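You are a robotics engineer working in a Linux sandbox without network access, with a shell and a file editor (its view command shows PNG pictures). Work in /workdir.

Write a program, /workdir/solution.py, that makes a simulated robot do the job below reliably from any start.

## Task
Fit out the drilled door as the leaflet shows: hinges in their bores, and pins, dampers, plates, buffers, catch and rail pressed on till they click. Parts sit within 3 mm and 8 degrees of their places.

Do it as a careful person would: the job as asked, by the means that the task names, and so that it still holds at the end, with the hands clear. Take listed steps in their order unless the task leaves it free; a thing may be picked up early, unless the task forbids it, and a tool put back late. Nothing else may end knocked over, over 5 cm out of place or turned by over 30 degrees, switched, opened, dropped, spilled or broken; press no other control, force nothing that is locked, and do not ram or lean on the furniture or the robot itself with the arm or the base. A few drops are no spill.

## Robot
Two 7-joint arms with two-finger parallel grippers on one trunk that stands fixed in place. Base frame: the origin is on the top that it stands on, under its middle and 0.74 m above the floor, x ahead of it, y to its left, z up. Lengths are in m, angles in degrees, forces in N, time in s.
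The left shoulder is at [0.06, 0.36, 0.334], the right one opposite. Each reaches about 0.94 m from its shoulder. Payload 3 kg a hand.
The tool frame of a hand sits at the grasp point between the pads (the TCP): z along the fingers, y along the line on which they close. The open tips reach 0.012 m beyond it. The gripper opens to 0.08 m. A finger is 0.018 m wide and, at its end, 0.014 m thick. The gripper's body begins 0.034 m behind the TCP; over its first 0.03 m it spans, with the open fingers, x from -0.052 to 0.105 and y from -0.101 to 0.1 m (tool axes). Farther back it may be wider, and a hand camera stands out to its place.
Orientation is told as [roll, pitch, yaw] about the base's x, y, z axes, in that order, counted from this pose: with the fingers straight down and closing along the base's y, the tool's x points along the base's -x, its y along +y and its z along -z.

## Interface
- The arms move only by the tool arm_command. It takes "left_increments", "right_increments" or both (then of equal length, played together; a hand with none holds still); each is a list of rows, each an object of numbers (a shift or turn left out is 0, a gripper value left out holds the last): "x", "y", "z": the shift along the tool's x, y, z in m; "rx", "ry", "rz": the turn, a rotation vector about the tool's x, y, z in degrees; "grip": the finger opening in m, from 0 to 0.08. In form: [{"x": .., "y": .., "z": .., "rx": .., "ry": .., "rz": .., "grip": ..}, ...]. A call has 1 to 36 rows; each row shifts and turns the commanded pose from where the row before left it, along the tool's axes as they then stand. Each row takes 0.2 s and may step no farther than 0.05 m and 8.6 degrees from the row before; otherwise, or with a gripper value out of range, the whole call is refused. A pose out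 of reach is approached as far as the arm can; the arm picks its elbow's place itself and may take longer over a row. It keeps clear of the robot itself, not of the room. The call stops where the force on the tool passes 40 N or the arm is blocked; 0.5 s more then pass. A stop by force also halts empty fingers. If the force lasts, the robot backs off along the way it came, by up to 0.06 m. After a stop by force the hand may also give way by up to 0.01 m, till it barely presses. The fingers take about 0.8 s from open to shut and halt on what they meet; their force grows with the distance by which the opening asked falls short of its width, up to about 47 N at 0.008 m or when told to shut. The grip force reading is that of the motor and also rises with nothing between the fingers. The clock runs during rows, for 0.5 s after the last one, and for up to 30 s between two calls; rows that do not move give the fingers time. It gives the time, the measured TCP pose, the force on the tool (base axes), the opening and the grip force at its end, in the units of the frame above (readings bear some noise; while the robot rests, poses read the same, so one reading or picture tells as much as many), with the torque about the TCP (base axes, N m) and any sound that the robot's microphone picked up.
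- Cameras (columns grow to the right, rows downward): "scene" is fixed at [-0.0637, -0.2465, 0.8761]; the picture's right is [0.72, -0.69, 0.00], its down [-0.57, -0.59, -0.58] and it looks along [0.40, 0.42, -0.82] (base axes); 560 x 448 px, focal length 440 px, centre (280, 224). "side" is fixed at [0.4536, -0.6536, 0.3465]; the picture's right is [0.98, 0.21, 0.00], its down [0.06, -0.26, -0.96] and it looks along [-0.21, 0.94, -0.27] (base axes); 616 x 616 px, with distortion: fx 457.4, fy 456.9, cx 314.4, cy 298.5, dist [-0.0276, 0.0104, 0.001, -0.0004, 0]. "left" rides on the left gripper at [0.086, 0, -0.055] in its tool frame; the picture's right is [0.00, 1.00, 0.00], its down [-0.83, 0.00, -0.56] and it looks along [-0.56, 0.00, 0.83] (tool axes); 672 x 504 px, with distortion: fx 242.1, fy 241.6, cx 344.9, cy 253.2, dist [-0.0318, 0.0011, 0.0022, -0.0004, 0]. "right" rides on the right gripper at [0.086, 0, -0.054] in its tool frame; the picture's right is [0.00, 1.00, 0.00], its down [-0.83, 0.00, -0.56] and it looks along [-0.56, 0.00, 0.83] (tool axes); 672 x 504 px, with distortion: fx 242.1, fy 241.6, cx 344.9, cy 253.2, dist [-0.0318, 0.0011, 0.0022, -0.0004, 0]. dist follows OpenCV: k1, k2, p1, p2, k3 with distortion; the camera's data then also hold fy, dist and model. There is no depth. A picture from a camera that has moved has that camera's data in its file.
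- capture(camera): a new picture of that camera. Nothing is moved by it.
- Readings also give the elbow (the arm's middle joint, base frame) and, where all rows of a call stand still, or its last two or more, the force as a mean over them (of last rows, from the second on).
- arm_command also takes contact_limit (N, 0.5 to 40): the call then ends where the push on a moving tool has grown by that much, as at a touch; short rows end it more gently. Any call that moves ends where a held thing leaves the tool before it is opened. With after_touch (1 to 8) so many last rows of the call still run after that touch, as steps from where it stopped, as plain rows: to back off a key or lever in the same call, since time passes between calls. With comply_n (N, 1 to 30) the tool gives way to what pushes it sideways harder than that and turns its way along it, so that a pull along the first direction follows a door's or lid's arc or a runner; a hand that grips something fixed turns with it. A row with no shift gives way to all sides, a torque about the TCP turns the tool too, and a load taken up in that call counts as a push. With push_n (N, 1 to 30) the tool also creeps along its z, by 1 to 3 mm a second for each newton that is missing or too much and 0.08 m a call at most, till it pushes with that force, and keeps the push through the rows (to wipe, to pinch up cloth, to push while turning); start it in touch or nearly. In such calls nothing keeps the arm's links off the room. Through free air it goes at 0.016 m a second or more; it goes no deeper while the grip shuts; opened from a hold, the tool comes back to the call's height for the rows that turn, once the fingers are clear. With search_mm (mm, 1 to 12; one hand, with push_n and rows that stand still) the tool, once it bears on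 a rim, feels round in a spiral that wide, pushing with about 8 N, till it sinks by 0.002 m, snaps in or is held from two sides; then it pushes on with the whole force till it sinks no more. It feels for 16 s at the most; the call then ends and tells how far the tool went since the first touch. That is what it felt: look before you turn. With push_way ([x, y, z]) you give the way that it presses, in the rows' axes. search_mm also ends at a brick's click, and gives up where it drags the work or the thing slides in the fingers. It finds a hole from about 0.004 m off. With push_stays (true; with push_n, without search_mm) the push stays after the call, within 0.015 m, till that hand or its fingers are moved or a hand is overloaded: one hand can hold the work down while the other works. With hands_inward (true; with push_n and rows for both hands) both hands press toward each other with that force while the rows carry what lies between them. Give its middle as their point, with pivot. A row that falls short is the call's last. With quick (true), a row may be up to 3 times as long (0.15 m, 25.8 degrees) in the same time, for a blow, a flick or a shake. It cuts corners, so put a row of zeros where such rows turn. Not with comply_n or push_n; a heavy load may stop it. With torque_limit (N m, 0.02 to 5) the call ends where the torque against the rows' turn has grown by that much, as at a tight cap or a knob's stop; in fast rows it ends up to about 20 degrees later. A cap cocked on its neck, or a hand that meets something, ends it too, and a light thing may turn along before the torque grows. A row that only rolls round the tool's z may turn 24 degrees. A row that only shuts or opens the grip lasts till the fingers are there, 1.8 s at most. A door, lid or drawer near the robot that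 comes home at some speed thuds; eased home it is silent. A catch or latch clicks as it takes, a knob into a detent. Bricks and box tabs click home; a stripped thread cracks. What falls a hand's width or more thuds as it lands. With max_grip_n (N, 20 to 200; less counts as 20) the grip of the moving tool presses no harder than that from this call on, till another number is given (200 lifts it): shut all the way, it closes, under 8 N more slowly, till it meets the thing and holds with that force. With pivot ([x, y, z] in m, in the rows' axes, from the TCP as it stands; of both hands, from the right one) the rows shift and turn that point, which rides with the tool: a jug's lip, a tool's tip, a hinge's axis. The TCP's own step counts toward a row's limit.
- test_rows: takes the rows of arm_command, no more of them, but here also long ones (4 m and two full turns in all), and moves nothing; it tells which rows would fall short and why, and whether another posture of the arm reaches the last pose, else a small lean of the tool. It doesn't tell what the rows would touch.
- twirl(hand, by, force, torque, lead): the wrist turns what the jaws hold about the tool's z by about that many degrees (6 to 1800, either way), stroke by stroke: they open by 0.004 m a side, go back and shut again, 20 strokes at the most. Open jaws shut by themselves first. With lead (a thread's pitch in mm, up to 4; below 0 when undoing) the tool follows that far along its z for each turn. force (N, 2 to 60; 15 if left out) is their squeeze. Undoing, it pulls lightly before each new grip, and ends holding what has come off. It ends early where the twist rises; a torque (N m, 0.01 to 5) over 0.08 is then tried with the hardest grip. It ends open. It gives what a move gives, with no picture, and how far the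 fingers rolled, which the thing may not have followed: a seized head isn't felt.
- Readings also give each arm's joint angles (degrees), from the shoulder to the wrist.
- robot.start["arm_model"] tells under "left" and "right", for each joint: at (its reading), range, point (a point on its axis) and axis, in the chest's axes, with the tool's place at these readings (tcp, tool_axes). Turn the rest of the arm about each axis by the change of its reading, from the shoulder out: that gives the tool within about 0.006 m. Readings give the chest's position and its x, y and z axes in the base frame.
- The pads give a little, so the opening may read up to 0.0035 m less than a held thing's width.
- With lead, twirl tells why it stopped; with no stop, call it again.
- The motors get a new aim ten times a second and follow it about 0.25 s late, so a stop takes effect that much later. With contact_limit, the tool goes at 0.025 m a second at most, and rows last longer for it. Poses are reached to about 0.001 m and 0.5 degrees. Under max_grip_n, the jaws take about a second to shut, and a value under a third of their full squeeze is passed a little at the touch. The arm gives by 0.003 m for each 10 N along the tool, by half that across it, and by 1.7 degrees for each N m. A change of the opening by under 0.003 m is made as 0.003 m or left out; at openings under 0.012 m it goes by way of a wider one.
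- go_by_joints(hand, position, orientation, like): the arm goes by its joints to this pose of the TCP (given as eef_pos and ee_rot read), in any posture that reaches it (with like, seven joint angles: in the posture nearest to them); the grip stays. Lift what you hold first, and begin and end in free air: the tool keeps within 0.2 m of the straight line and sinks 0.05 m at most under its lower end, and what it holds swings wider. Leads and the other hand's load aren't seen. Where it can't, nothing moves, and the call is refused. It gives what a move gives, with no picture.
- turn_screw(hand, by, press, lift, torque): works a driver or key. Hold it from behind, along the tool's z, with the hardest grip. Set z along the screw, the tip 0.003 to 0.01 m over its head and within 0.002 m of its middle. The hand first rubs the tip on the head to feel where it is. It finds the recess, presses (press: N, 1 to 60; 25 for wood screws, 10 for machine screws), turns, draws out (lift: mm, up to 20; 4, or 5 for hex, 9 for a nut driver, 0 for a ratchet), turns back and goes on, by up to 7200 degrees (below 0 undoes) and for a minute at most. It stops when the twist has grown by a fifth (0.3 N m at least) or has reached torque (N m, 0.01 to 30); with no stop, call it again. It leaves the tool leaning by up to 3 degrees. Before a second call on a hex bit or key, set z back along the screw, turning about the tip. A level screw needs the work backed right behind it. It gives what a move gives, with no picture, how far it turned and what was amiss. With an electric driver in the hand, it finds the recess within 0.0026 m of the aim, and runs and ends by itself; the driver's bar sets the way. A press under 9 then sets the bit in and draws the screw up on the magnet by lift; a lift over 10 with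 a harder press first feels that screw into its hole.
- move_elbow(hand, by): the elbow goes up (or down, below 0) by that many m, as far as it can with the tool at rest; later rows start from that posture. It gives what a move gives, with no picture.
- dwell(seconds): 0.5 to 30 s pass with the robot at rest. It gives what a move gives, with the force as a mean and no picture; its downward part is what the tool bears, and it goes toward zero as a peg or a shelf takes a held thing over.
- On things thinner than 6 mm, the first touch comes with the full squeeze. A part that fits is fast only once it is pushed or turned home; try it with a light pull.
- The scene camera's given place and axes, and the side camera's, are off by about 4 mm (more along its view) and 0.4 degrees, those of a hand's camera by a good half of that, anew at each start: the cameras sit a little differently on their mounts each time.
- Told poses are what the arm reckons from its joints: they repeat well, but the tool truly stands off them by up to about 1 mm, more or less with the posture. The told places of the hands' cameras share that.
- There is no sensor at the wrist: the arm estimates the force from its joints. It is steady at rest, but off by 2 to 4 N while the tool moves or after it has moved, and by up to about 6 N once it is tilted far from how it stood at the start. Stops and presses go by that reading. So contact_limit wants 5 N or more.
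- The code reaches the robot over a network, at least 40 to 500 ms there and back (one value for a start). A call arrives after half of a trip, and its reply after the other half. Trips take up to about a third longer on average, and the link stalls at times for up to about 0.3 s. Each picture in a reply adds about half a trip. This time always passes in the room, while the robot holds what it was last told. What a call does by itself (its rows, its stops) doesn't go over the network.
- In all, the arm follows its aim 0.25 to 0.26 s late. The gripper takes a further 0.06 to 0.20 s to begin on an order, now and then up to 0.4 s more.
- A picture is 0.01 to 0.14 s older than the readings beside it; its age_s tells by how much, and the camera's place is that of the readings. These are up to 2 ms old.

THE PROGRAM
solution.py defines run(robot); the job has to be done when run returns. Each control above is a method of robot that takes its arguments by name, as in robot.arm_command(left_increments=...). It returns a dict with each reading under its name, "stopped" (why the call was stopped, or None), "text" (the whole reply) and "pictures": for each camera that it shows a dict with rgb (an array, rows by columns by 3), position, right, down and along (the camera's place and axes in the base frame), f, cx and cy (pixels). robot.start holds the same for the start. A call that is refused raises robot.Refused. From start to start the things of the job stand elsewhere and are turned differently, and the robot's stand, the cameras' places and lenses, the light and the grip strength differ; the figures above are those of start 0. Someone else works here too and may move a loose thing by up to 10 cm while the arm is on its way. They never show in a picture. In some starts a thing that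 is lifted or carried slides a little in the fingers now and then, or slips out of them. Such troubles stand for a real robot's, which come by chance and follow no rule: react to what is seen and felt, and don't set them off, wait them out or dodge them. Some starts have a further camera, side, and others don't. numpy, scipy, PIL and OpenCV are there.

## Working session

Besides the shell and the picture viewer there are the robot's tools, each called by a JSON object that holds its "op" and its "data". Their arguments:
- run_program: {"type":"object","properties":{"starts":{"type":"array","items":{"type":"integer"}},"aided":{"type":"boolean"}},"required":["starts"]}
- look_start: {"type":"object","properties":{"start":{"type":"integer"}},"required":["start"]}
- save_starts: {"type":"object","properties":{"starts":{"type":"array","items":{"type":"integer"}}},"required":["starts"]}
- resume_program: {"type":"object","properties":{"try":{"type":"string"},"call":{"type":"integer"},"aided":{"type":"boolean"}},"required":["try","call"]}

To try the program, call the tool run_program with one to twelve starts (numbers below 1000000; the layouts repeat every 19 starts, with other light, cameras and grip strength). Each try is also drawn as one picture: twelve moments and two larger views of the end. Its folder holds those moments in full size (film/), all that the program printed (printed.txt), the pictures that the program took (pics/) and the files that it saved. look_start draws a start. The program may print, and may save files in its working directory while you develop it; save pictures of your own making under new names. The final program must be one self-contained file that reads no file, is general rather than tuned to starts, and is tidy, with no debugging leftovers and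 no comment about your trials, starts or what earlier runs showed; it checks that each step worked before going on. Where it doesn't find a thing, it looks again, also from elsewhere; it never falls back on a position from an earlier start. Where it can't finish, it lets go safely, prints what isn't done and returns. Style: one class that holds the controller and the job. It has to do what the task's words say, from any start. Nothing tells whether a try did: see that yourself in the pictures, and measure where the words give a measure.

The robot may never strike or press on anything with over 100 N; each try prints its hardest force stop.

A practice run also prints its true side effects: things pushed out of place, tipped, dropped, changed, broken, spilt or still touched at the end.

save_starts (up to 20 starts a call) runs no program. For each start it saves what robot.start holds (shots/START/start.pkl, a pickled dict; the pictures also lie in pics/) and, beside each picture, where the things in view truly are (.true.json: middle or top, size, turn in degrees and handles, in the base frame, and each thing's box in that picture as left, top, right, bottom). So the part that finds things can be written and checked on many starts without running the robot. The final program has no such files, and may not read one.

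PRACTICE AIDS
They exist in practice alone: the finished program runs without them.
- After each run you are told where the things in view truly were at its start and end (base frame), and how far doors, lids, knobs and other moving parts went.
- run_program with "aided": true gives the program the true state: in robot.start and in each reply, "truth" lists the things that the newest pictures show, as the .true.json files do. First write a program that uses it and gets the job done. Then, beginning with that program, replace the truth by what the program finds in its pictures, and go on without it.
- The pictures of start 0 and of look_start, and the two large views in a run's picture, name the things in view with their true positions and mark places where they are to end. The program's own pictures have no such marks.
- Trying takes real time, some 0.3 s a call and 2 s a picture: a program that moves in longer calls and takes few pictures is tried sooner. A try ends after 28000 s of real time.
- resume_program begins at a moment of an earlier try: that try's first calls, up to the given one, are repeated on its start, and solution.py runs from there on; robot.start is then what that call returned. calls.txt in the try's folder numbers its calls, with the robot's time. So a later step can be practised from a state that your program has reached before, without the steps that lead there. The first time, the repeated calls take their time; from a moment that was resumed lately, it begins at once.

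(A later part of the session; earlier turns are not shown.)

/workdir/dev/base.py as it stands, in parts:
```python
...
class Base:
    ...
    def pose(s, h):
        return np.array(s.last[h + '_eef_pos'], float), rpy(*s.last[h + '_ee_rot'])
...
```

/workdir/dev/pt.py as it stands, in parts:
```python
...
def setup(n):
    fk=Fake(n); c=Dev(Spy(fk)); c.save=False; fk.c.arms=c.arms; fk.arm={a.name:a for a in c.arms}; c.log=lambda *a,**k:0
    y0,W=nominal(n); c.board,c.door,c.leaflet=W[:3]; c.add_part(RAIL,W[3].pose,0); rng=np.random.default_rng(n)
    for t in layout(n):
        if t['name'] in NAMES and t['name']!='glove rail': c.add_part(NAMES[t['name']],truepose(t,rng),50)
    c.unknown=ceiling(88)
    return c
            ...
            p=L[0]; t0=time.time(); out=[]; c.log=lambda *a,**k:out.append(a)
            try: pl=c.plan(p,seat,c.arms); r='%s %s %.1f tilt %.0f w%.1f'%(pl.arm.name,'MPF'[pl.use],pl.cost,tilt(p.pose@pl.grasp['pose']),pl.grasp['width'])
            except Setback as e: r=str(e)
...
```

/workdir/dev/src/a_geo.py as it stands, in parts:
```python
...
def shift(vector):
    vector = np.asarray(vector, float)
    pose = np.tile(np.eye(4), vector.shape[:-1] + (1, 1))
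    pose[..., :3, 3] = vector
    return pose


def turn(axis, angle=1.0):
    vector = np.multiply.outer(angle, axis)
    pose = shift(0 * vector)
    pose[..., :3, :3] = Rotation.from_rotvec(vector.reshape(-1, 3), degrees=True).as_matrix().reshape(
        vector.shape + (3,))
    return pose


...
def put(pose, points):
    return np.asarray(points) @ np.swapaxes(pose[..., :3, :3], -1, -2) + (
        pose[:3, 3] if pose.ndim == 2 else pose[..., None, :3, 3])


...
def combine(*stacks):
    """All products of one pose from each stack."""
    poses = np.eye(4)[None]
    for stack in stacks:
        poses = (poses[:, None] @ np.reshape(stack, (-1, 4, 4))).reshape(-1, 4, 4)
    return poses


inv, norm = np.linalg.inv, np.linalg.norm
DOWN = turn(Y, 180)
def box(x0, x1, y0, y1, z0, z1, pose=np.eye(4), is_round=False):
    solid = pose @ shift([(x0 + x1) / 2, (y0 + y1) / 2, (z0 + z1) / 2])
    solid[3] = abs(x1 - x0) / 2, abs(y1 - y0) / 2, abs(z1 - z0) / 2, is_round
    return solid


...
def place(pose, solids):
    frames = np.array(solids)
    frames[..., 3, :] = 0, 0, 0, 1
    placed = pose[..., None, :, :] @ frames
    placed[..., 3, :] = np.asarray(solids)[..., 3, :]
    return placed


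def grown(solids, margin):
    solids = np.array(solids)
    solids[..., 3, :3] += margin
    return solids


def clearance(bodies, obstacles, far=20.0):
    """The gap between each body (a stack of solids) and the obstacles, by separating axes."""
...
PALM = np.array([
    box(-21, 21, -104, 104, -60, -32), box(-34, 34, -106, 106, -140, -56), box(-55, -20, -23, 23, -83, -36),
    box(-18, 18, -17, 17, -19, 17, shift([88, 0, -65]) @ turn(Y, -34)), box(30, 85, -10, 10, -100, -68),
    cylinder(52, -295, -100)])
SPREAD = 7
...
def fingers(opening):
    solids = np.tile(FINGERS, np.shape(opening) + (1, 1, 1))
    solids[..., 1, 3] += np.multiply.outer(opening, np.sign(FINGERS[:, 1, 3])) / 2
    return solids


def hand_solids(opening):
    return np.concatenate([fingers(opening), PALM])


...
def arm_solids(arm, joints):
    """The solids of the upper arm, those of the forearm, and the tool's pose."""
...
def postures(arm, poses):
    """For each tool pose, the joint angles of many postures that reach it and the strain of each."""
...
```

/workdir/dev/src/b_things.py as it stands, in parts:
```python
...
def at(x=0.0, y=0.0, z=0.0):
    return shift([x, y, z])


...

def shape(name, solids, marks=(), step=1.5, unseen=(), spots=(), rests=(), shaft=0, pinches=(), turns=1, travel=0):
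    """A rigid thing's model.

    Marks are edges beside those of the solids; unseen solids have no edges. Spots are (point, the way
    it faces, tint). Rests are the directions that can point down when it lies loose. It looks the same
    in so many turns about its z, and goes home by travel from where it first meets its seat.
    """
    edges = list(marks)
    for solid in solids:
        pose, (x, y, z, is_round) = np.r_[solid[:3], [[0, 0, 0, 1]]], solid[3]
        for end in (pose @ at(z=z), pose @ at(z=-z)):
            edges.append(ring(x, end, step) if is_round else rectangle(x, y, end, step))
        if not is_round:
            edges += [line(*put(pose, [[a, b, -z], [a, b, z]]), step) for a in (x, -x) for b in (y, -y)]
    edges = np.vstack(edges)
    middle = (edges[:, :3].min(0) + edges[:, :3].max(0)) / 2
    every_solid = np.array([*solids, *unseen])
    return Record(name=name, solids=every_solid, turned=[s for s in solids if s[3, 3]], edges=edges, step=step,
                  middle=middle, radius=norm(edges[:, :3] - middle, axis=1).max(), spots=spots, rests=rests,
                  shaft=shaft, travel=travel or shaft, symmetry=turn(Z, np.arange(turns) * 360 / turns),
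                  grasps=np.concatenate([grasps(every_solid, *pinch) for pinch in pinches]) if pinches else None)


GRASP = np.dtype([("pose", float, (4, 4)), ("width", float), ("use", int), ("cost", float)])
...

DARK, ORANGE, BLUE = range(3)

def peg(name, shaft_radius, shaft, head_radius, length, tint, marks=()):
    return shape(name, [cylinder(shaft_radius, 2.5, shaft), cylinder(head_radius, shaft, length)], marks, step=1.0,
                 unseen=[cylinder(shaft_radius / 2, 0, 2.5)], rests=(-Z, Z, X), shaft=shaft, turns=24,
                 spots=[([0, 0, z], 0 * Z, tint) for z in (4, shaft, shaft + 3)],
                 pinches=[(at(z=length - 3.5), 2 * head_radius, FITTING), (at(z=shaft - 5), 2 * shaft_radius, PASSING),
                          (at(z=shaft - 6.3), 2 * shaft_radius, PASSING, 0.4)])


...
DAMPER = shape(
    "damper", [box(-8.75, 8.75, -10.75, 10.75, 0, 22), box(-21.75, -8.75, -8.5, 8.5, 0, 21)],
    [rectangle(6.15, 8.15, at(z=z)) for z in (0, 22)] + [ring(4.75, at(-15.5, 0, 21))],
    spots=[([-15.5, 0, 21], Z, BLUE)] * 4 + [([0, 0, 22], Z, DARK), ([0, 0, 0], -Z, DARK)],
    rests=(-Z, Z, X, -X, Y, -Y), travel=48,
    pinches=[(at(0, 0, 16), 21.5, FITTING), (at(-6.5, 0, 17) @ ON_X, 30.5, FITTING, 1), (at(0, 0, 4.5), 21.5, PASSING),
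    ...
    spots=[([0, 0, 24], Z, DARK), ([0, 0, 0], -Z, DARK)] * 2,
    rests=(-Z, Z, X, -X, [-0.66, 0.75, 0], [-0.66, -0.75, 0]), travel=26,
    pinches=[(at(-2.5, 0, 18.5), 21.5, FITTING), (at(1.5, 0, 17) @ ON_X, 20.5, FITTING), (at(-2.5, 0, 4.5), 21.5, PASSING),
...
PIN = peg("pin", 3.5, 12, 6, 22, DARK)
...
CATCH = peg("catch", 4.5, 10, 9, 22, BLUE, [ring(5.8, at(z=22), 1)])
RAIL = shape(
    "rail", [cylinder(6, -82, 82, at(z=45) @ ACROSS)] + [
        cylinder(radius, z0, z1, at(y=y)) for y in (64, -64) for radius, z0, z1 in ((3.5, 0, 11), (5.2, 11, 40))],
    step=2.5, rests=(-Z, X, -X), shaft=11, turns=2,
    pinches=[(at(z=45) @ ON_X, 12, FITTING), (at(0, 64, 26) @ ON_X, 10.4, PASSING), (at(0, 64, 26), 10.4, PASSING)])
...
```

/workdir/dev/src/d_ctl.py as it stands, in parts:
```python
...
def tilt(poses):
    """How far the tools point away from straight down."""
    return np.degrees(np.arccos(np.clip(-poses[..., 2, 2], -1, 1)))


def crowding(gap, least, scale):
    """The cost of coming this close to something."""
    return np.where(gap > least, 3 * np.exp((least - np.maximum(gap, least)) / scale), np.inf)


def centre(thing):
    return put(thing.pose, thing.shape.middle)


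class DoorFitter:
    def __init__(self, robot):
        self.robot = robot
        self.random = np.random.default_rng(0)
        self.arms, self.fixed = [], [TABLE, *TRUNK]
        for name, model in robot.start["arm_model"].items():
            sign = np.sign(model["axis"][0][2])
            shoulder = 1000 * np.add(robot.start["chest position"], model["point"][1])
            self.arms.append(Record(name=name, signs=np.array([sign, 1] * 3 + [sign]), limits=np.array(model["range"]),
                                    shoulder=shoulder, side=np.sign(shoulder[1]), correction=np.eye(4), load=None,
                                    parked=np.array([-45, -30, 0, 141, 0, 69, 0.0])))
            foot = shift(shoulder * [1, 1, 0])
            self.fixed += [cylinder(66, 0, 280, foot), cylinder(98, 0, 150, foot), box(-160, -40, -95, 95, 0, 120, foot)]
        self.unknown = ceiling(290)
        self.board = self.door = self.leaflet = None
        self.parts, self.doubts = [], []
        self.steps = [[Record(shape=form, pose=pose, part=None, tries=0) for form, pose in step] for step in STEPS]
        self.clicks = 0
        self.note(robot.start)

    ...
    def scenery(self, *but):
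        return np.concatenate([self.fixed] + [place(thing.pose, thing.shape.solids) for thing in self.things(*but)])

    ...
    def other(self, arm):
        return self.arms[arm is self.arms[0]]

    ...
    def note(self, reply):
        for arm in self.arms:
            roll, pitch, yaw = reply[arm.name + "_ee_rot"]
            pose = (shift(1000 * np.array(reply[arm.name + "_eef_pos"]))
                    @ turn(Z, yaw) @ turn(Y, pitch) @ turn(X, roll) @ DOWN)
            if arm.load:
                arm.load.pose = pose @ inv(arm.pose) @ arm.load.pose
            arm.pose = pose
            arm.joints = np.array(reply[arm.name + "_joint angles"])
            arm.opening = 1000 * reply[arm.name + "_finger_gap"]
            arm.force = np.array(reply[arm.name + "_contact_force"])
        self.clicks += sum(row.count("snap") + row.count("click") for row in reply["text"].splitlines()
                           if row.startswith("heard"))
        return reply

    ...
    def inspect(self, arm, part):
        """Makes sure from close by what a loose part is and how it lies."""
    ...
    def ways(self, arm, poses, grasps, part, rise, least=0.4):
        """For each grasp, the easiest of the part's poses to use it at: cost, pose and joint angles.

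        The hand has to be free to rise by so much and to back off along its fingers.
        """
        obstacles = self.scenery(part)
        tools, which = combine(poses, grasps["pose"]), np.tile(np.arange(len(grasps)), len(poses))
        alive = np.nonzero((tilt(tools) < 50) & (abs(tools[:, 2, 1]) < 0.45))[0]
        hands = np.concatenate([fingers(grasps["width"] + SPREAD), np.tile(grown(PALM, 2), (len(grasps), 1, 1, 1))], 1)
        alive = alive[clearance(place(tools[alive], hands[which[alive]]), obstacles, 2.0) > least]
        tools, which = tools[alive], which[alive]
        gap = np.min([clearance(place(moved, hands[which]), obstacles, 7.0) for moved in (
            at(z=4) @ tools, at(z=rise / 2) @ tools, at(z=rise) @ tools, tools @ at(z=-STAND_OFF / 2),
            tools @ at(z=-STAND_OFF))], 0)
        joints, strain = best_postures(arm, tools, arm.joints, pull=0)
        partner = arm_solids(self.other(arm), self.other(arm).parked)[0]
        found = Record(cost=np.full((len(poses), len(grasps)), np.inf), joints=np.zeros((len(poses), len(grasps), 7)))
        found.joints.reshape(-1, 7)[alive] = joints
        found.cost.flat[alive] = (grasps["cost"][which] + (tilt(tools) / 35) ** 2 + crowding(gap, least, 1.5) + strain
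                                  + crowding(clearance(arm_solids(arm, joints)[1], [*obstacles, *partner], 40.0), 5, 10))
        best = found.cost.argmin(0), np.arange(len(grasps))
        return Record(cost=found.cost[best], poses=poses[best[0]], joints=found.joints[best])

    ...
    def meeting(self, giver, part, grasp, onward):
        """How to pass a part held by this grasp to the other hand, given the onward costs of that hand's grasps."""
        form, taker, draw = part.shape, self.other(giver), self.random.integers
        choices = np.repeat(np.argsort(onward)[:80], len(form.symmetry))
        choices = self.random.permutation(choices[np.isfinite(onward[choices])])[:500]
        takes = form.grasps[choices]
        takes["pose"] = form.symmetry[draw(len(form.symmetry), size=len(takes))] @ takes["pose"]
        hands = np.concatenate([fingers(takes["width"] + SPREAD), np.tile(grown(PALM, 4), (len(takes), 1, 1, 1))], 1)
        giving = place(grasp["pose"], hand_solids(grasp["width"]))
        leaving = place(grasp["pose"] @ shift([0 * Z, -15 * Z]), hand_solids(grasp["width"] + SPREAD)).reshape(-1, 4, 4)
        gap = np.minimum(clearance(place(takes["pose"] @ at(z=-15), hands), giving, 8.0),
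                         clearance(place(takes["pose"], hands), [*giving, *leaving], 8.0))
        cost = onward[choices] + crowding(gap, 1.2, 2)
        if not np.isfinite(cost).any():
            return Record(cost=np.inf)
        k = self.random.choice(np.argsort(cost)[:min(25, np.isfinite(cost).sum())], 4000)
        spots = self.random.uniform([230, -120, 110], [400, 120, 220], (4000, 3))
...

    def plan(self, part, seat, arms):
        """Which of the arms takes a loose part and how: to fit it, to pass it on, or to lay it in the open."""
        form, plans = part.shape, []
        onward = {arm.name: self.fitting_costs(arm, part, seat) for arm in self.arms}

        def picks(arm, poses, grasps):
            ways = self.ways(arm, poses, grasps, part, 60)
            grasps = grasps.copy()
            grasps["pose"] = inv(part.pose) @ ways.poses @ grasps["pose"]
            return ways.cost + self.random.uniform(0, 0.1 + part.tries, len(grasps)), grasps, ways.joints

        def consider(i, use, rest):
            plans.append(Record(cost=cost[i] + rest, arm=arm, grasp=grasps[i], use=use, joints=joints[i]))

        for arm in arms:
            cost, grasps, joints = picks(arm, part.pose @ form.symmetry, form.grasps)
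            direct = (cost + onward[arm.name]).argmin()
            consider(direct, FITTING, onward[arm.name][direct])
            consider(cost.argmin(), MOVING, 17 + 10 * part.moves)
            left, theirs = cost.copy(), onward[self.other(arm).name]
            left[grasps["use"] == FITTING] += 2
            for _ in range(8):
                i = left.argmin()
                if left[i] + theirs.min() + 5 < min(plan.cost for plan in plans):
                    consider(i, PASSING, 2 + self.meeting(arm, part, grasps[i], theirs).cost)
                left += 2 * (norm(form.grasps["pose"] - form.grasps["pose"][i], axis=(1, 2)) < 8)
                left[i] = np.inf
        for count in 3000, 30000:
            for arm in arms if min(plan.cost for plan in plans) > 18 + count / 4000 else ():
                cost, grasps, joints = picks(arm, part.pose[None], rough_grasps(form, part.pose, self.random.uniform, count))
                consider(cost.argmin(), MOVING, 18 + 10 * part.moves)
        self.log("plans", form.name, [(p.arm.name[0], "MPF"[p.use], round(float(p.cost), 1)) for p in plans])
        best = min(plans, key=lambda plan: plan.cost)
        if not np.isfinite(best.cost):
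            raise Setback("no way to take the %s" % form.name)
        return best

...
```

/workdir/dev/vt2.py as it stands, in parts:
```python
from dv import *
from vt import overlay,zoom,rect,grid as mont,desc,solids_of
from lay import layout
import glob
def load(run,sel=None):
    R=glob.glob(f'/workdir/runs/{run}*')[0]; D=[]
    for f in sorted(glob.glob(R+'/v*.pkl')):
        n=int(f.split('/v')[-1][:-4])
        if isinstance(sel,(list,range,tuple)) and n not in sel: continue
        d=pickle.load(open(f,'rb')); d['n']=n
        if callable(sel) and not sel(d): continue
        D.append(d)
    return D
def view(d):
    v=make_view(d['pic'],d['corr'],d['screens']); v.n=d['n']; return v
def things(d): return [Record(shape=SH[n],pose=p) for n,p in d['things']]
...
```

```bash
cd /workdir/dev; cp -r src src_v1; python3 - <<'EOF'
import re
p='src/b_things.py'; s=open(p).read()
s=s.replace('''def shape(name, solids, marks=(), step=1.5, unseen=(), spots=(), rests=(), shaft=0, pinches=(), turns=1, travel=0):''',
'''def shape(name, solids, marks=(), step=1.5, unseen=(), spots=(), rests=(), shaft=0, pinches=(), presses=None,
          turns=1, travel=0):''')
s=s.replace('''shaft=shaft, travel=travel or shaft, symmetry=turn(Z, np.arange(turns) * 360 / turns),
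''','''shaft=shaft, travel=travel or shaft, symmetry=turn(Z, np.arange(turns) * 360 / turns), presses=presses,
''')
a=s.index('GRASP = '); b=s.index('DARK, ORANGE')
s=s[:a]+'''GRASP = np.dtype([("pose", float, (4, 4)), ("width", float), ("opening", float), ("use", int), ("cost", float)])
MOVING, PASSING, FITTING = range(3)
ON_X, ON_Z = turn(Z, 90), turn(X, 90)


def listed(poses, width, opening, cost, use=MOVING):
    found = np.zeros(len(poses), GRASP)
    found["pose"], found["width"], found["opening"], found["use"], found["cost"] = poses, width, opening, use, cost
    return found


def grasps(solids, pinch, width, use, cost=0.0):
    """The ways to close the fingers on a point along the y of the pinch, and what they are good for."""
    on_pad = np.array([[x, 0, z] for x in (0, 5.5, -5.5) for z in (8.5, 3.5)])
    poses = combine(pinch, turn(Z, [0, 180]), turn(Y, np.arange(0, 360, 15)), shift(-on_pad))
    found = listed(poses, width, width + SPREAD, cost + np.tile(0.08 * abs(on_pad).sum(1), 48), use)
    way_in = place(at(z=-12), hand_solids(width + SPREAD))
    return found[clearance(place(poses, np.concatenate([hand_solids(width + 4), way_in])), solids, 2.0) > 1.4]


def pushes(spots, opening, offsets):
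    """The ways to set the fingertips on spots that face up."""
    tips = combine(turn(Z, [0, 180]), DOWN, turn(Y, [0, 4, -4]), shift([[x, 0, -12] for x in offsets]))
    return listed(combine(spots, tips), opening, opening, np.tile(0.05 * abs(tips[:, 0, 3]) + abs(5 * tips[:, 0, 2]), len(spots)))


def rough_grasps(form, pose, traits):
    """Grasps of a part at this pose, each by its yaw, pitch, roll, the part's place on the pads and the play."""
    yaw, pitch, roll, across, depth, play = traits.T
    tools = turn(Z, yaw) @ DOWN @ turn(Y, pitch) @ turn(X, roll)
    tools = inv(pose) @ shift(put(pose, form.middle + 2 * Z * (form.shaft > 0))) @ tools
    solids = place(inv(tools), form.solids)
    x, y, z = np.moveaxis(abs(solids[..., 1, :3]) * solids[..., 3, :3], 2, 0)
    half = z + np.where(solids[..., 3, 3] > 0, np.hypot(x, y), x + y)
    low, high = (solids[..., 1, 3] - half).min(1), (solids[..., 1, 3] + half).max(1)
    cost = (0.03 * across ** 2 + 0.015 * depth ** 2 + 0.1 * (high - low - np.min(high - low)) + (roll / 12) ** 2
            + 0.08 * (SPREAD - play) ** 2 + 100 * (high - low > 70))
    return listed(tools @ shift(np.c_[-across, (low + high) / 2, -depth]), high - low, high - low + play, cost)


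def tight_grasps(form, pose, obstacles, random):
    """Breeds grasps from all sides that fit into a tight place; they are only good for moving the part."""
    low, high = np.array([[-180, -40, -20, -6.5, 3, 3], [180, 45, 20, 6.5, 10, SPREAD]])
    traits = random.uniform(low, high, (3000, 6))
    for scatter in 0.15, 0.1, 0.07, 0.05, 0.03, 0.02:
        found = rough_grasps(form, pose, traits)
        tools, hands = pose @ found["pose"], hands_of(found, 2)
        gap = np.min([clearance(place(tools @ at(z=z), hands), obstacles, 3.0) for z in (0, -20)], 0)
        gap = np.minimum(gap, clearance(place(found["pose"], PALM[:3]), form.solids, 5.0) - 2)
        order = np.argsort(0.25 * found["cost"] + (traits[:, 1] / 70) ** 2 - gap)
        best = np.concatenate([order[(traits[order, 0] + 180) // 20 == sector][:5] for sector in range(18)])
        traits = traits[best] + random.normal(0, scatter, (14, len(best), 6)) * np.r_[60, (high - low)[1:]]
        traits = np.clip(traits.reshape(-1, 6), low, high)
    return found[gap > 0]


def hands_of(grasps, margin):
    """The solids of the open hand for each grasp, with a margin round the palm."""
    return np.concatenate([fingers(grasps["opening"]), np.tile(grown(PALM, margin), (len(grasps), 1, 1, 1))], 1)


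'''+s[b:]
s=s.replace('''                          (at(z=shaft - 6.3), 2 * shaft_radius, PASSING, 0.4)])''','''                          (at(z=shaft - 6.3), 2 * shaft_radius, PASSING, 0.4)],
                 presses=pushes([at(z=length)], 0, (0, 3, -3, 6, -6)))''')
s=s.replace('''rests=(-Z, Z, X, -X, Y, -Y), travel=48,''','''rests=(-Z, Z, X, -X, Y, -Y), travel=48, presses=pushes([at(z=22)], 18.5, [0]),''')
s=s.replace('''[-0.66, -0.75, 0]), travel=26,''','''[-0.66, -0.75, 0]), travel=26, presses=pushes([at(z=24)], 18.5, [0]),''')
s=s.replace('''rests=(-Z, X, -X), shaft=11, turns=2,''','''rests=(-Z, X, -X), shaft=11, turns=2, presses=pushes([at(z=51) @ ON_X], 0, [0]),''')
open(p,'w').write(s)

p='src/d_ctl.py'; s=open(p).read()
s=s.replace('''        hands = np.concatenate([fingers(grasps["width"] + SPREAD), np.tile(grown(PALM, 2), (len(grasps), 1, 1, 1))], 1)
        alive = alive[clearance(place(tools[alive], hands[which[alive]]), obstacles, 2.0) > least]
''','''        hands = hands_of(grasps, 2)
        snug = clearance(place(tools[alive], hands[which[alive]]), obstacles, 4.0)
        alive, snug = alive[snug > least], snug[snug > least]
''')
s=s.replace('''(grasps["cost"][which] + (tilt(tools) / 35) ** 2 + crowding(gap, least, 1.5) + strain
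''','''(grasps["cost"][which] + (tilt(tools) / 35) ** 2 + crowding(gap, least, 1.5) + strain
                                  + crowding(snug, least, 1) / 2 + self.random.uniform(0, self.snags, len(alive))
''')
s=s.replace('''        hands = np.concatenate([fingers(takes["width"] + SPREAD), np.tile(grown(PALM, 4), (len(takes), 1, 1, 1))], 1)
''','''        hands = hands_of(takes, 4)
''')
s=s.replace('''def plan(self, part, seat, arms):
        """Which of the arms takes''','''def plan(self, part, seat):
        """Which arm takes''')
s=s.replace("return ways.cost + self.random.uniform(0, 0.1 + part.tries, len(grasps)), grasps, ways.joints","return ways.cost, grasps, ways.joints")
s=s.replace('''        for arm in arms:
            cost, grasps, joints = picks(arm, part.pose @ form.symmetry''','''        for arm in self.arms:
            cost, grasps, joints = picks(arm, part.pose @ form.symmetry''')
a=s.index('        for count in 3000, 30000:'); b=s.index('        self.log("plans"')
s=s[:a]+'''        if min(plan.cost for plan in plans) > 20:
            tight = tight_grasps(form, part.pose, self.scenery(part), self.random)
            for arm in self.arms if len(tight) else ():
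                cost, grasps, joints = picks(arm, part.pose[None], tight)
                consider(cost.argmin(), MOVING, 18 + 10 * part.moves)
'''+s[b:]
s=s.replace("        self.clicks = 0\n","        self.clicks = self.snags = 0\n")
open(p,'w').write(s)
EOF
cat > ht.py <<'EOF'
"""hard picks: yaw sweep"""
from pt import *
CASES=[(2,PIN,(206,-287)),(3,PIN,(207,-381)),(4,PIN,(136,-248)),(10,PIN,(177,-173)),(17,PIN,(206,-178)),(18,PIN,(187,-175)),(17,PIN,(131,-189)),(16,CATCH,(127,-249)),(15,DAMPER,(149,449))]
for k in map(int,sys.argv[1:]):
    n,f,xy=CASES[k]
    c=setup(n); p=min([p for p in c.parts if p.shape is f],key=lambda p:norm(centre(p)[:2]-xy)); 
    c.parts=[q for q in c.parts if q is p or q.shape is not f]
    seat=[s for st in c.steps for s in st if s.shape is f][0]; base=p.pose; m=centre(p); res=[]; t0=time.time()
    for yaw in range(0,360,45) if f is not CATCH else [0]:
        p.pose=shift(m)@turn(Z,yaw)@shift(-m)@base
        try: pl=c.plan(p,seat); T=p.pose@pl.grasp['pose']; res.append('%s%s%.0f/t%.0f/o%.0f'%(pl.arm.name[0],'MPF'[pl.use],pl.cost,tilt(T),pl.grasp['opening']-pl.grasp['width']))
        except Setback: res.append('--')
    print(n,f.name,m.round(),'yaw0 %.0f'%np.degrees(np.arctan2(base[1,2],base[0,2])),' '.join(res),'%.0fs'%(time.time()-t0),flush=True)
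EOF
sed -i 's/c.plan(p,seat,c.arms)/c.plan(p,seat)/' pt.py
export OMP_NUM_THREADS=1 OPENBLAS_NUM_THREADS=1; (python3 ht.py 0 1 2 3 > /tmp/h1.txt 2>&1 &  python3 ht.py 4 5 6 7 8 > /tmp/h2.txt 2>&1; wait); cat /tmp/h1.txt /tmp/h2.txt
```

```text
2 pin [ 205. -287.   15.] yaw0 167 lM25/t34/o6 -- lM25/t29/o4 -- lM25/t29/o5 lM25/t28/o7 lM24/t35/o7 lM24/t29/o7 21s
3 pin [ 206. -381.   15.] yaw0 157 -- -- -- -- -- -- -- -- 23s
4 pin [ 136. -247.    6.] yaw0 93 -- -- -- -- -- -- -- -- 27s
10 pin [ 178. -173.   15.] yaw0 -9 lM21/t1/o7 lM21/t2/o6 lP14/t15/o7 lP12/t0/o7 lM21/t0/o7 lM21/t1/o6 lM20/t2/o6 lM21/t0/o7 22s
17 pin [ 207. -177.   15.] yaw0 38 lM22/t2/o7 lM20/t15/o7 lP12/t0/o7 lM22/t13/o5 lM21/t1/o6 rM21/t30/o7 lM21/t2/o7 lM21/t2/o7 23s
18 pin [ 186. -175.   15.] yaw0 -164 lM21/t1/o7 lM21/t2/o5 lM19/t0/o7 lM21/t1/o7 lM21/t2/o7 lM21/t2/o7 lP11/t0/o7 lM21/t3/o6 19s
17 pin [ 132. -188.    6.] yaw0 32 lP12/t0/o7 lM22/t8/o7 lM22/t10/o6 lM22/t1/o6 lM19/t0/o7 lM22/t4/o6 lM22/t2/o5 lM22/t9/o5 21s
16 catch [ 127. -249.   12.] yaw0 0 rM27/t45/o5 4s
15 damper [149. 449.  18.] yaw0 90 lM26/t36/o7 lM28/t35/o5 lM27/t36/o7 lM26/t37/o6 lM26/t36/o6 lM27/t37/o6 lM26/t37/o7 lM28/t37/o6 17s
```

```bash
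cd /workdir/dev; cat > ht2.py <<'EOF'
from pt import *
for n,f,xy in [(3,PIN,(207,-381)),(4,PIN,(136,-248)),(2,PIN,(206,-287))]:
    c=setup(n); p=min([p for p in c.parts if p.shape is f],key=lambda p:norm(centre(p)[:2]-xy)); 
    c.parts=[q for q in c.parts if q is p or q.shape is not f]
    if n==2: m=centre(p); p.pose=shift(m)@turn(Z,45)@shift(-m)@p.pose
    ob=c.scenery(p); g=tight_grasps(f,p.pose,ob,c.random); print(n,len(g),[(q.shape.name,centre(q).round()) for q in c.parts if norm(centre(q)-centre(p))<130])
    if not len(g): continue
    T=p.pose@g['pose']; H=hands_of(g,2); gap=clearance(place(T,H),ob,5.)
    e=Rotation.from_matrix((T@DOWN)[:,:3,:3]).as_euler('xyz',degrees=True)
    for sec in np.unique(e[:,2]//20):
        I=np.nonzero(e[:,2]//20==sec)[0]; i=I[gap[I].argmax()]
        gs=[float(clearance(place(M,H[i]),ob,9.).round(1)) for M in (at(z=4)@T[i],at(z=30)@T[i],at(z=60)@T[i],T[i]@at(z=-17),T[i]@at(z=-35))]
        out=[]
        for a in c.arms:
            J,S=postures(a,T[i][None]); ok=np.isfinite(S[0]); J,S=J[0][ok],S[0][ok]
            if not len(S): out.append('unreach'); continue
            partner=arm_solids(c.other(a),c.other(a).parked)[0]
            cl=clearance(arm_solids(a,J)[1],[*ob,*partner],40.)
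            out.append('%s best %.1f cl %.0f; maxcl %.0f at %.1f'%(a.name[0],S.min(),cl[S.argmin()],cl.max(),S[cl.argmax()]))
        print('  ',e[i].round(),len(I),'gap %.1f'%gap[i],gs,out)
EOF
export OMP_NUM_THREADS=1; python3 ht2.py
```

```text
3 0 [('rail', array([ 310., -420.,   39.])), ('pin', array([ 206., -381.,   15.]))]
4 0 [('pin', array([ 136., -247.,    6.])), ('catch', array([ 218., -314.,   21.]))]
2 4 [('rail', array([ 310., -320.,   39.])), ('pin', array([ 205., -287.,   15.]))]
   [ 0. 33. 79.] 4 gap 0.6 [0.8, 0.8, 0.8, 7.9, 9.0] ['l best 1.5 cl 40; maxcl 40 at 1.6', 'r best 2.4 cl 4; maxcl 40 at 6.9']
```

```bash
cd /workdir; cat dev/e1.py | cut -c1-240; cut -c1-260 runs/011_start4/printed.txt | head -70; grep -m3 test_rows runs/011_start4/log.txt | cut -c1-500
```

```text
from dv import *
import re
def probe(c,arm,start,d,n):
    ch=inv(arm.pose)@start; sp=turn_vector(ch)
    rows=[dict(zip(("x","y","z","rx","ry","rz"),np.r_[ch[:3,3]/1000,sp].tolist()))]
    dl=start[:3,:3].T@np.array(d,float)
    rows+=[dict(zip("xyz",(dl/1000).tolist()))]*n
    t=c.robot._r.test_rows(**{arm.name+'_increments':rows})['text']
    m=re.search(r'\(row (\d+): ([^;]*);',t)
    return (int(m[1])-1,m[2]) if m else (n+1,'free')
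def run(robot):
    c=Dev(Spy(robot)); L,R=c.arms; out=[]
    for a in c.arms: c.lift(a,350-a.pose[2,3]); c.grip(a,14)
    c.park(R); c.unknown=ceiling(100)
    c.go_to(L,at(300,-50,300)@turn(Z,-45)@DOWN)
    for az in (0,20,40,60,80):
        u=put(turn(Z,az),X); line_=[]
        for z,tl in ((15,0),(15,25),(60,0)):
            for yaw,far in ((0,260),(-90,260),(-180,215)):
                # yaw 0: camera toward base
                T=shift([60,-360,z]+u*far)@turn(Z,az)@turn(Y,tl)@turn(Z,yaw)@DOWN
                k,why=probe(c,L,T,-4*u,35)
                T=shift(-4*u*k)@T
                g=float(clearance(place(T,hand_solids(14)),c.fixed[1:],99.))
                line_.append('%d(%s %d)'%(far-4*k,why.replace('the arm would meet the ','')[:7],g)); out.append((az,z,tl,yaw,T,why))
        print(az,' '.join(line_))
    pickle.dump((out,R.joints),open('probe.pkl','wb'))
0 208(robot's 28) 200(robot's 21) 151(robot's 21) 168(robot's 29) 172(robot's 25) 127(robot's 26) 220(other a 40) 208(other a 36) 203(other a 73)
20 208(robot's 28) 204(robot's 25) 151(robot's 21) 168(other a 29) 172(robot's 25) 135(other a 34) 208(other a 28) 204(robot's 32) 163(other a 42)
40 208(robot's 28) 204(robot's 28) 151(other a 27) 168(robot's 29) 172(robot's 25) 127(robot's 26) 208(robot's 28) 204(robot's 32) 179(other a 58)
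60 208(robot's 28) 204(robot's 19) 151(robot's 21) 168(robot's 29) 172(robot's 20) 127(robot's 26) 208(robot's 28) 204(robot's 19) 179(other a 47)
80 260(robot's 4) 204(robot's 4) 151(robot's 2) 168(robot's 2) 172(robot's -2) 127(robot's -1) 260(robot's 12) 204(robot's 4) 167(other a 18)
```

```bash
cd /workdir/dev; cat > ht3.py <<'EOF'
from pt import *
import b_things,inspect
src=inspect.getsource(tight_grasps).replace('return found[gap > 0]','return found,gap'); ns=dict(vars(b_things)); exec(src,ns)
for n,f,xy in [(3,PIN,(207,-381)),(4,PIN,(136,-248))]:
  for norail in 0,1:
    c=setup(n); p=min([p for p in c.parts if p.shape is f],key=lambda p:norm(centre(p)[:2]-xy)); 
    c.parts=[q for q in c.parts if q is p or q.shape is not f and not(norail and q.shape is RAIL)]
    ob=c.scenery(p); g,gap=ns['tight_grasps'](f,p.pose,ob,c.random); print(n,'norail',norail)
    T=p.pose@g['pose']; H=hands_of(g,2)
    e=Rotation.from_matrix((T@DOWN)[:,:3,:3]).as_euler('xyz',degrees=True)
    R=[]
    for sec in np.unique(e[:,2]//20):
        I=np.nonzero(e[:,2]//20==sec)[0]; i=I[gap[I].argmax()]
        S=place(T[i],H[i]); M=np.array([[float(clearance(s[None],o[None],9.)) for o in ob] for s in S])
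        w=[(a,tuple(ob[b][:3,3].round().astype(int).tolist()),M[a,b].round(1).item()) for a,b in zip(*np.nonzero(M<M.min()+1.5))]
        R.append((gap[i],'   %s gap %.1f w%.0f %s'%(e[i].round(),gap[i],g['width'][i],' '.join('%d:%s%s'%x for x in w))))
    for r in sorted(R)[::-1][:4]: print(r[1])
EOF
export OMP_NUM_THREADS=1; python3 ht3.py
```

```text
3 norail 0
   [  3. -15. 131.] gap -1.8 w17 0:(184, -420, 17)-1.5 1:(184, -420, 17)-1.1 3:(310, -345, 17)-1.1 3:(310, -105, 4)-1.0 4:(310, -345, 17)-0.3 7:(60, -360, 75)-1.8
   [ -1. -10. 142.] gap -3.8 w14 1:(184, -420, 17)-2.5 8:(60, -360, 75)-3.8 9:(310, -420, 59)-3.7
   [  4.  -2. 167.] gap -3.8 w14 3:(310, -345, 17)-3.8 8:(60, -360, 75)-2.9 9:(310, -420, 59)-3.5
   [-13.  -8. 180.] gap -5.0 w16 1:(184, -420, 17)-4.3 3:(310, -345, 17)-4.2 6:(310, -420, 59)-4.8 8:(60, -360, 75)-5.0
3 norail 1
   [  1. -14. 146.] gap -0.2 w14 0:(310, -105, 4)0.6 1:(184, -420, 17)-0.1 3:(310, -345, 17)0.5 3:(310, -105, 4)-0.2 4:(310, -345, 17)0.1
   [  2. -15. 140.] gap -1.0 w15 0:(184, -420, 17)-0.6 1:(184, -420, 17)-1.0 3:(310, -345, 17)-0.9 3:(310, -105, 4)0.2 8:(60, -360, 75)0.1
   [ -4. -11. 160.] gap -1.6 w12 0:(310, -105, 4)-1.1 1:(184, -420, 17)-1.3 3:(310, -345, 17)-1.6
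   [ -5.  23. -54.] gap -2.7 w18 0:(310, -105, 4)-2.7 3:(184, -420, 17)-2.1 4:(184, -420, 17)-2.6
4 norail 0
   [  1. -22. -90.] gap -3.0 w12 0:(300, 0, -50)-2.4 0:(310, 45, 4)-3.0 3:(300, 0, -50)-2.8
   [-8. 32.  7.] gap -3.3 w23 0:(300, 0, -50)-3.3 6:(60, -360, 75)-2.8 8:(310, -195, 17)-3.3 8:(184, -270, 17)-2.7 9:(60, -360, 75)-2.7
   [-4. 42. 92.] gap -3.6 w12 0:(300, 0, -50)-3.2 3:(310, 45, 4)-3.4 6:(310, -195, 17)-3.2 9:(60, -360, 75)-3.6
   [  10.  -16. -155.] gap -3.9 w23 0:(310, 45, 4)-3.9 3:(300, 0, -50)-3.4 8:(60, -360, 75)-3.7 9:(310, -195, 17)-2.7
4 norail 1
   [  11.  -22. -134.] gap -2.8 w21 0:(310, 45, 4)-2.8 3:(300, 0, -50)-2.2
   [  1. -22. -90.] gap -3.0 w12 0:(300, 0, -50)-2.4 0:(310, 45, 4)-3.0 3:(300, 0, -50)-2.8
   [-4. 44. 90.] gap -3.3 w12 3:(310, 45, 4)-3.3 6:(310, -195, 17)-2.4 8:(310, 45, 4)-2.4 9:(60, -360, 75)-2.9
   [-8. 32.  7.] gap -3.3 w23 0:(300, 0, -50)-3.3 6:(60, -360, 75)-2.8 8:(310, -195, 17)-3.3 8:(184, -270, 17)-2.7 9:(60, -360, 75)-2.7
```

```bash
cd /workdir/dev; python3 - <<'EOF'
p='src/b_things.py'; s=open(p).read()
s=s.replace("yaw, pitch, roll, across, depth, play = traits.T","yaw, pitch, roll, across, depth, play, aside = traits.T")
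s=s.replace('''            + 0.08 * (SPREAD - play) ** 2 + 100 * (high - low > 70))
    return listed(tools @ shift(np.c_[-across, (low + high) / 2, -depth]), high - low, high - low + play, cost)''',
'''            + 0.02 * (SPREAD - play) ** 2 + 0.08 * (SPREAD - play + 2 * abs(aside)) ** 2 + 100 * (high - low > 70))
    return listed(tools @ shift(np.c_[-across, (low + high) / 2 + aside, -depth]), high - low, high - low + play, cost)''')
s=s.replace("[[-180, -40, -20, -6.5, 3, 3], [180, 45, 20, 6.5, 10, SPREAD]]","[[-180, -40, -20, -6.5, 3, 3, -2.5], [180, 45, 20, 6.5, 10, SPREAD, 2.5]]")
s=s.replace("(3000, 6))","(3000, 7))").replace("(14, len(best), 6))","(14, len(best), 7))").replace("traits.reshape(-1, 6)","traits.reshape(-1, 7)")
s=s.replace("hands_of(found, 2)","hands_of(found)").replace("def hands_of(grasps, margin):","def hands_of(grasps, margin=0):")
s=s.replace("np.argsort(0.25 * found[\"cost\"] + (traits[:, 1] / 70) ** 2 - gap)","np.argsort(0.25 * found[\"cost\"] + (traits[:, 1] / 70) ** 2 - gap - 3 * np.minimum(gap, 0.7))")
open(p,'w').write(s)
p='src/a_geo.py'; s=open(p).read()
s=s.replace("box(-18, 18, -17, 17, -19, 17,","box(-18, 18, -17, 17, -19, 13,")
open(p,'w').write(s)
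p='src/d_ctl.py'; s=open(p).read()
s=s.replace("hands_of(grasps, 2)","hands_of(grasps)")
open(p,'w').write(s)
EOF
sed -i 's/hands_of(g,2)/hands_of(g)/; s/for norail in 0,1/for norail in 0,0/' ht3.py ht2.py; export OMP_NUM_THREADS=1; python3 ht3.py | cut -c1-220
```

```text
3 norail 0
   [  2.  -8. 137.] gap 0.4 w15 0:(184, -420, 17)0.7 1:(184, -420, 17)0.4 3:(310, -345, 17)0.6 3:(310, -105, 4)1.0 4:(310, -345, 17)0.6 8:(60, -360, 75)1.9
   [  2.  -8. 140.] gap 0.2 w15 0:(184, -420, 17)1.6 1:(184, -420, 17)1.0 3:(310, -345, 17)0.3 3:(310, -105, 4)0.9 4:(310, -345, 17)0.2 8:(60, -360, 75)1.3
   [  1.  -3. 169.] gap -1.4 w14 3:(310, -345, 17)-1.4 8:(60, -360, 75)-0.4
   [  -7.  -13. -179.] gap -3.1 w16 0:(184, -420, 17)-2.6 3:(310, -345, 17)-3.1 6:(310, -420, 59)-3.1 8:(60, -360, 75)-3.1
3 norail 0
   [  2.  -8. 137.] gap 0.4 w15 0:(184, -420, 17)0.7 1:(184, -420, 17)0.4 3:(310, -345, 17)0.6 3:(310, -105, 4)1.0 4:(310, -345, 17)0.6 8:(60, -360, 75)1.9
   [  2.  -8. 140.] gap 0.2 w15 0:(184, -420, 17)1.6 1:(184, -420, 17)1.0 3:(310, -345, 17)0.3 3:(310, -105, 4)0.9 4:(310, -345, 17)0.2 8:(60, -360, 75)1.3
   [  1.  -3. 169.] gap -1.4 w14 3:(310, -345, 17)-1.4 8:(60, -360, 75)-0.4
   [  -7.  -13. -179.] gap -3.1 w16 0:(184, -420, 17)-2.6 3:(310, -345, 17)-3.1 6:(310, -420, 59)-3.1 8:(60, -360, 75)-3.1
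4 norail 0
   [  7. -33. -91.] gap -0.8 w12 0:(310, 45, 4)-0.8 3:(300, 0, -50)-0.8 9:(300, 0, -50)-0.4
   [-9. 31.  7.] gap -1.0 w23 0:(300, 0, -50)-1.0 6:(60, -360, 75)-0.7 8:(310, -195, 17)0.1 9:(60, -360, 75)0.0
   [   9.  -29. -107.] gap -1.7 w14 0:(310, 45, 4)-1.7 3:(300, 0, -50)-1.2 9:(310, 45, 4)-0.2
   [   4.  -19. -161.] gap -2.0 w23 3:(300, 0, -50)-2.0 8:(60, -360, 75)-1.6 9:(310, -195, 17)-0.7
4 norail 0
   [  7. -33. -91.] gap -0.8 w12 0:(310, 45, 4)-0.8 3:(300, 0, -50)-0.8 9:(300, 0, -50)-0.4
   [-9. 31.  7.] gap -1.0 w23 0:(300, 0, -50)-1.0 6:(60, -360, 75)-0.7 8:(310, -195, 17)0.1 9:(60, -360, 75)0.0
   [   9.  -29. -107.] gap -1.7 w14 0:(310, 45, 4)-1.7 3:(300, 0, -50)-1.2 9:(310, 45, 4)-0.2
   [   4.  -19. -161.] gap -2.0 w23 3:(300, 0, -50)-2.0 8:(60, -360, 75)-1.6 9:(310, -195, 17)-0.7
```

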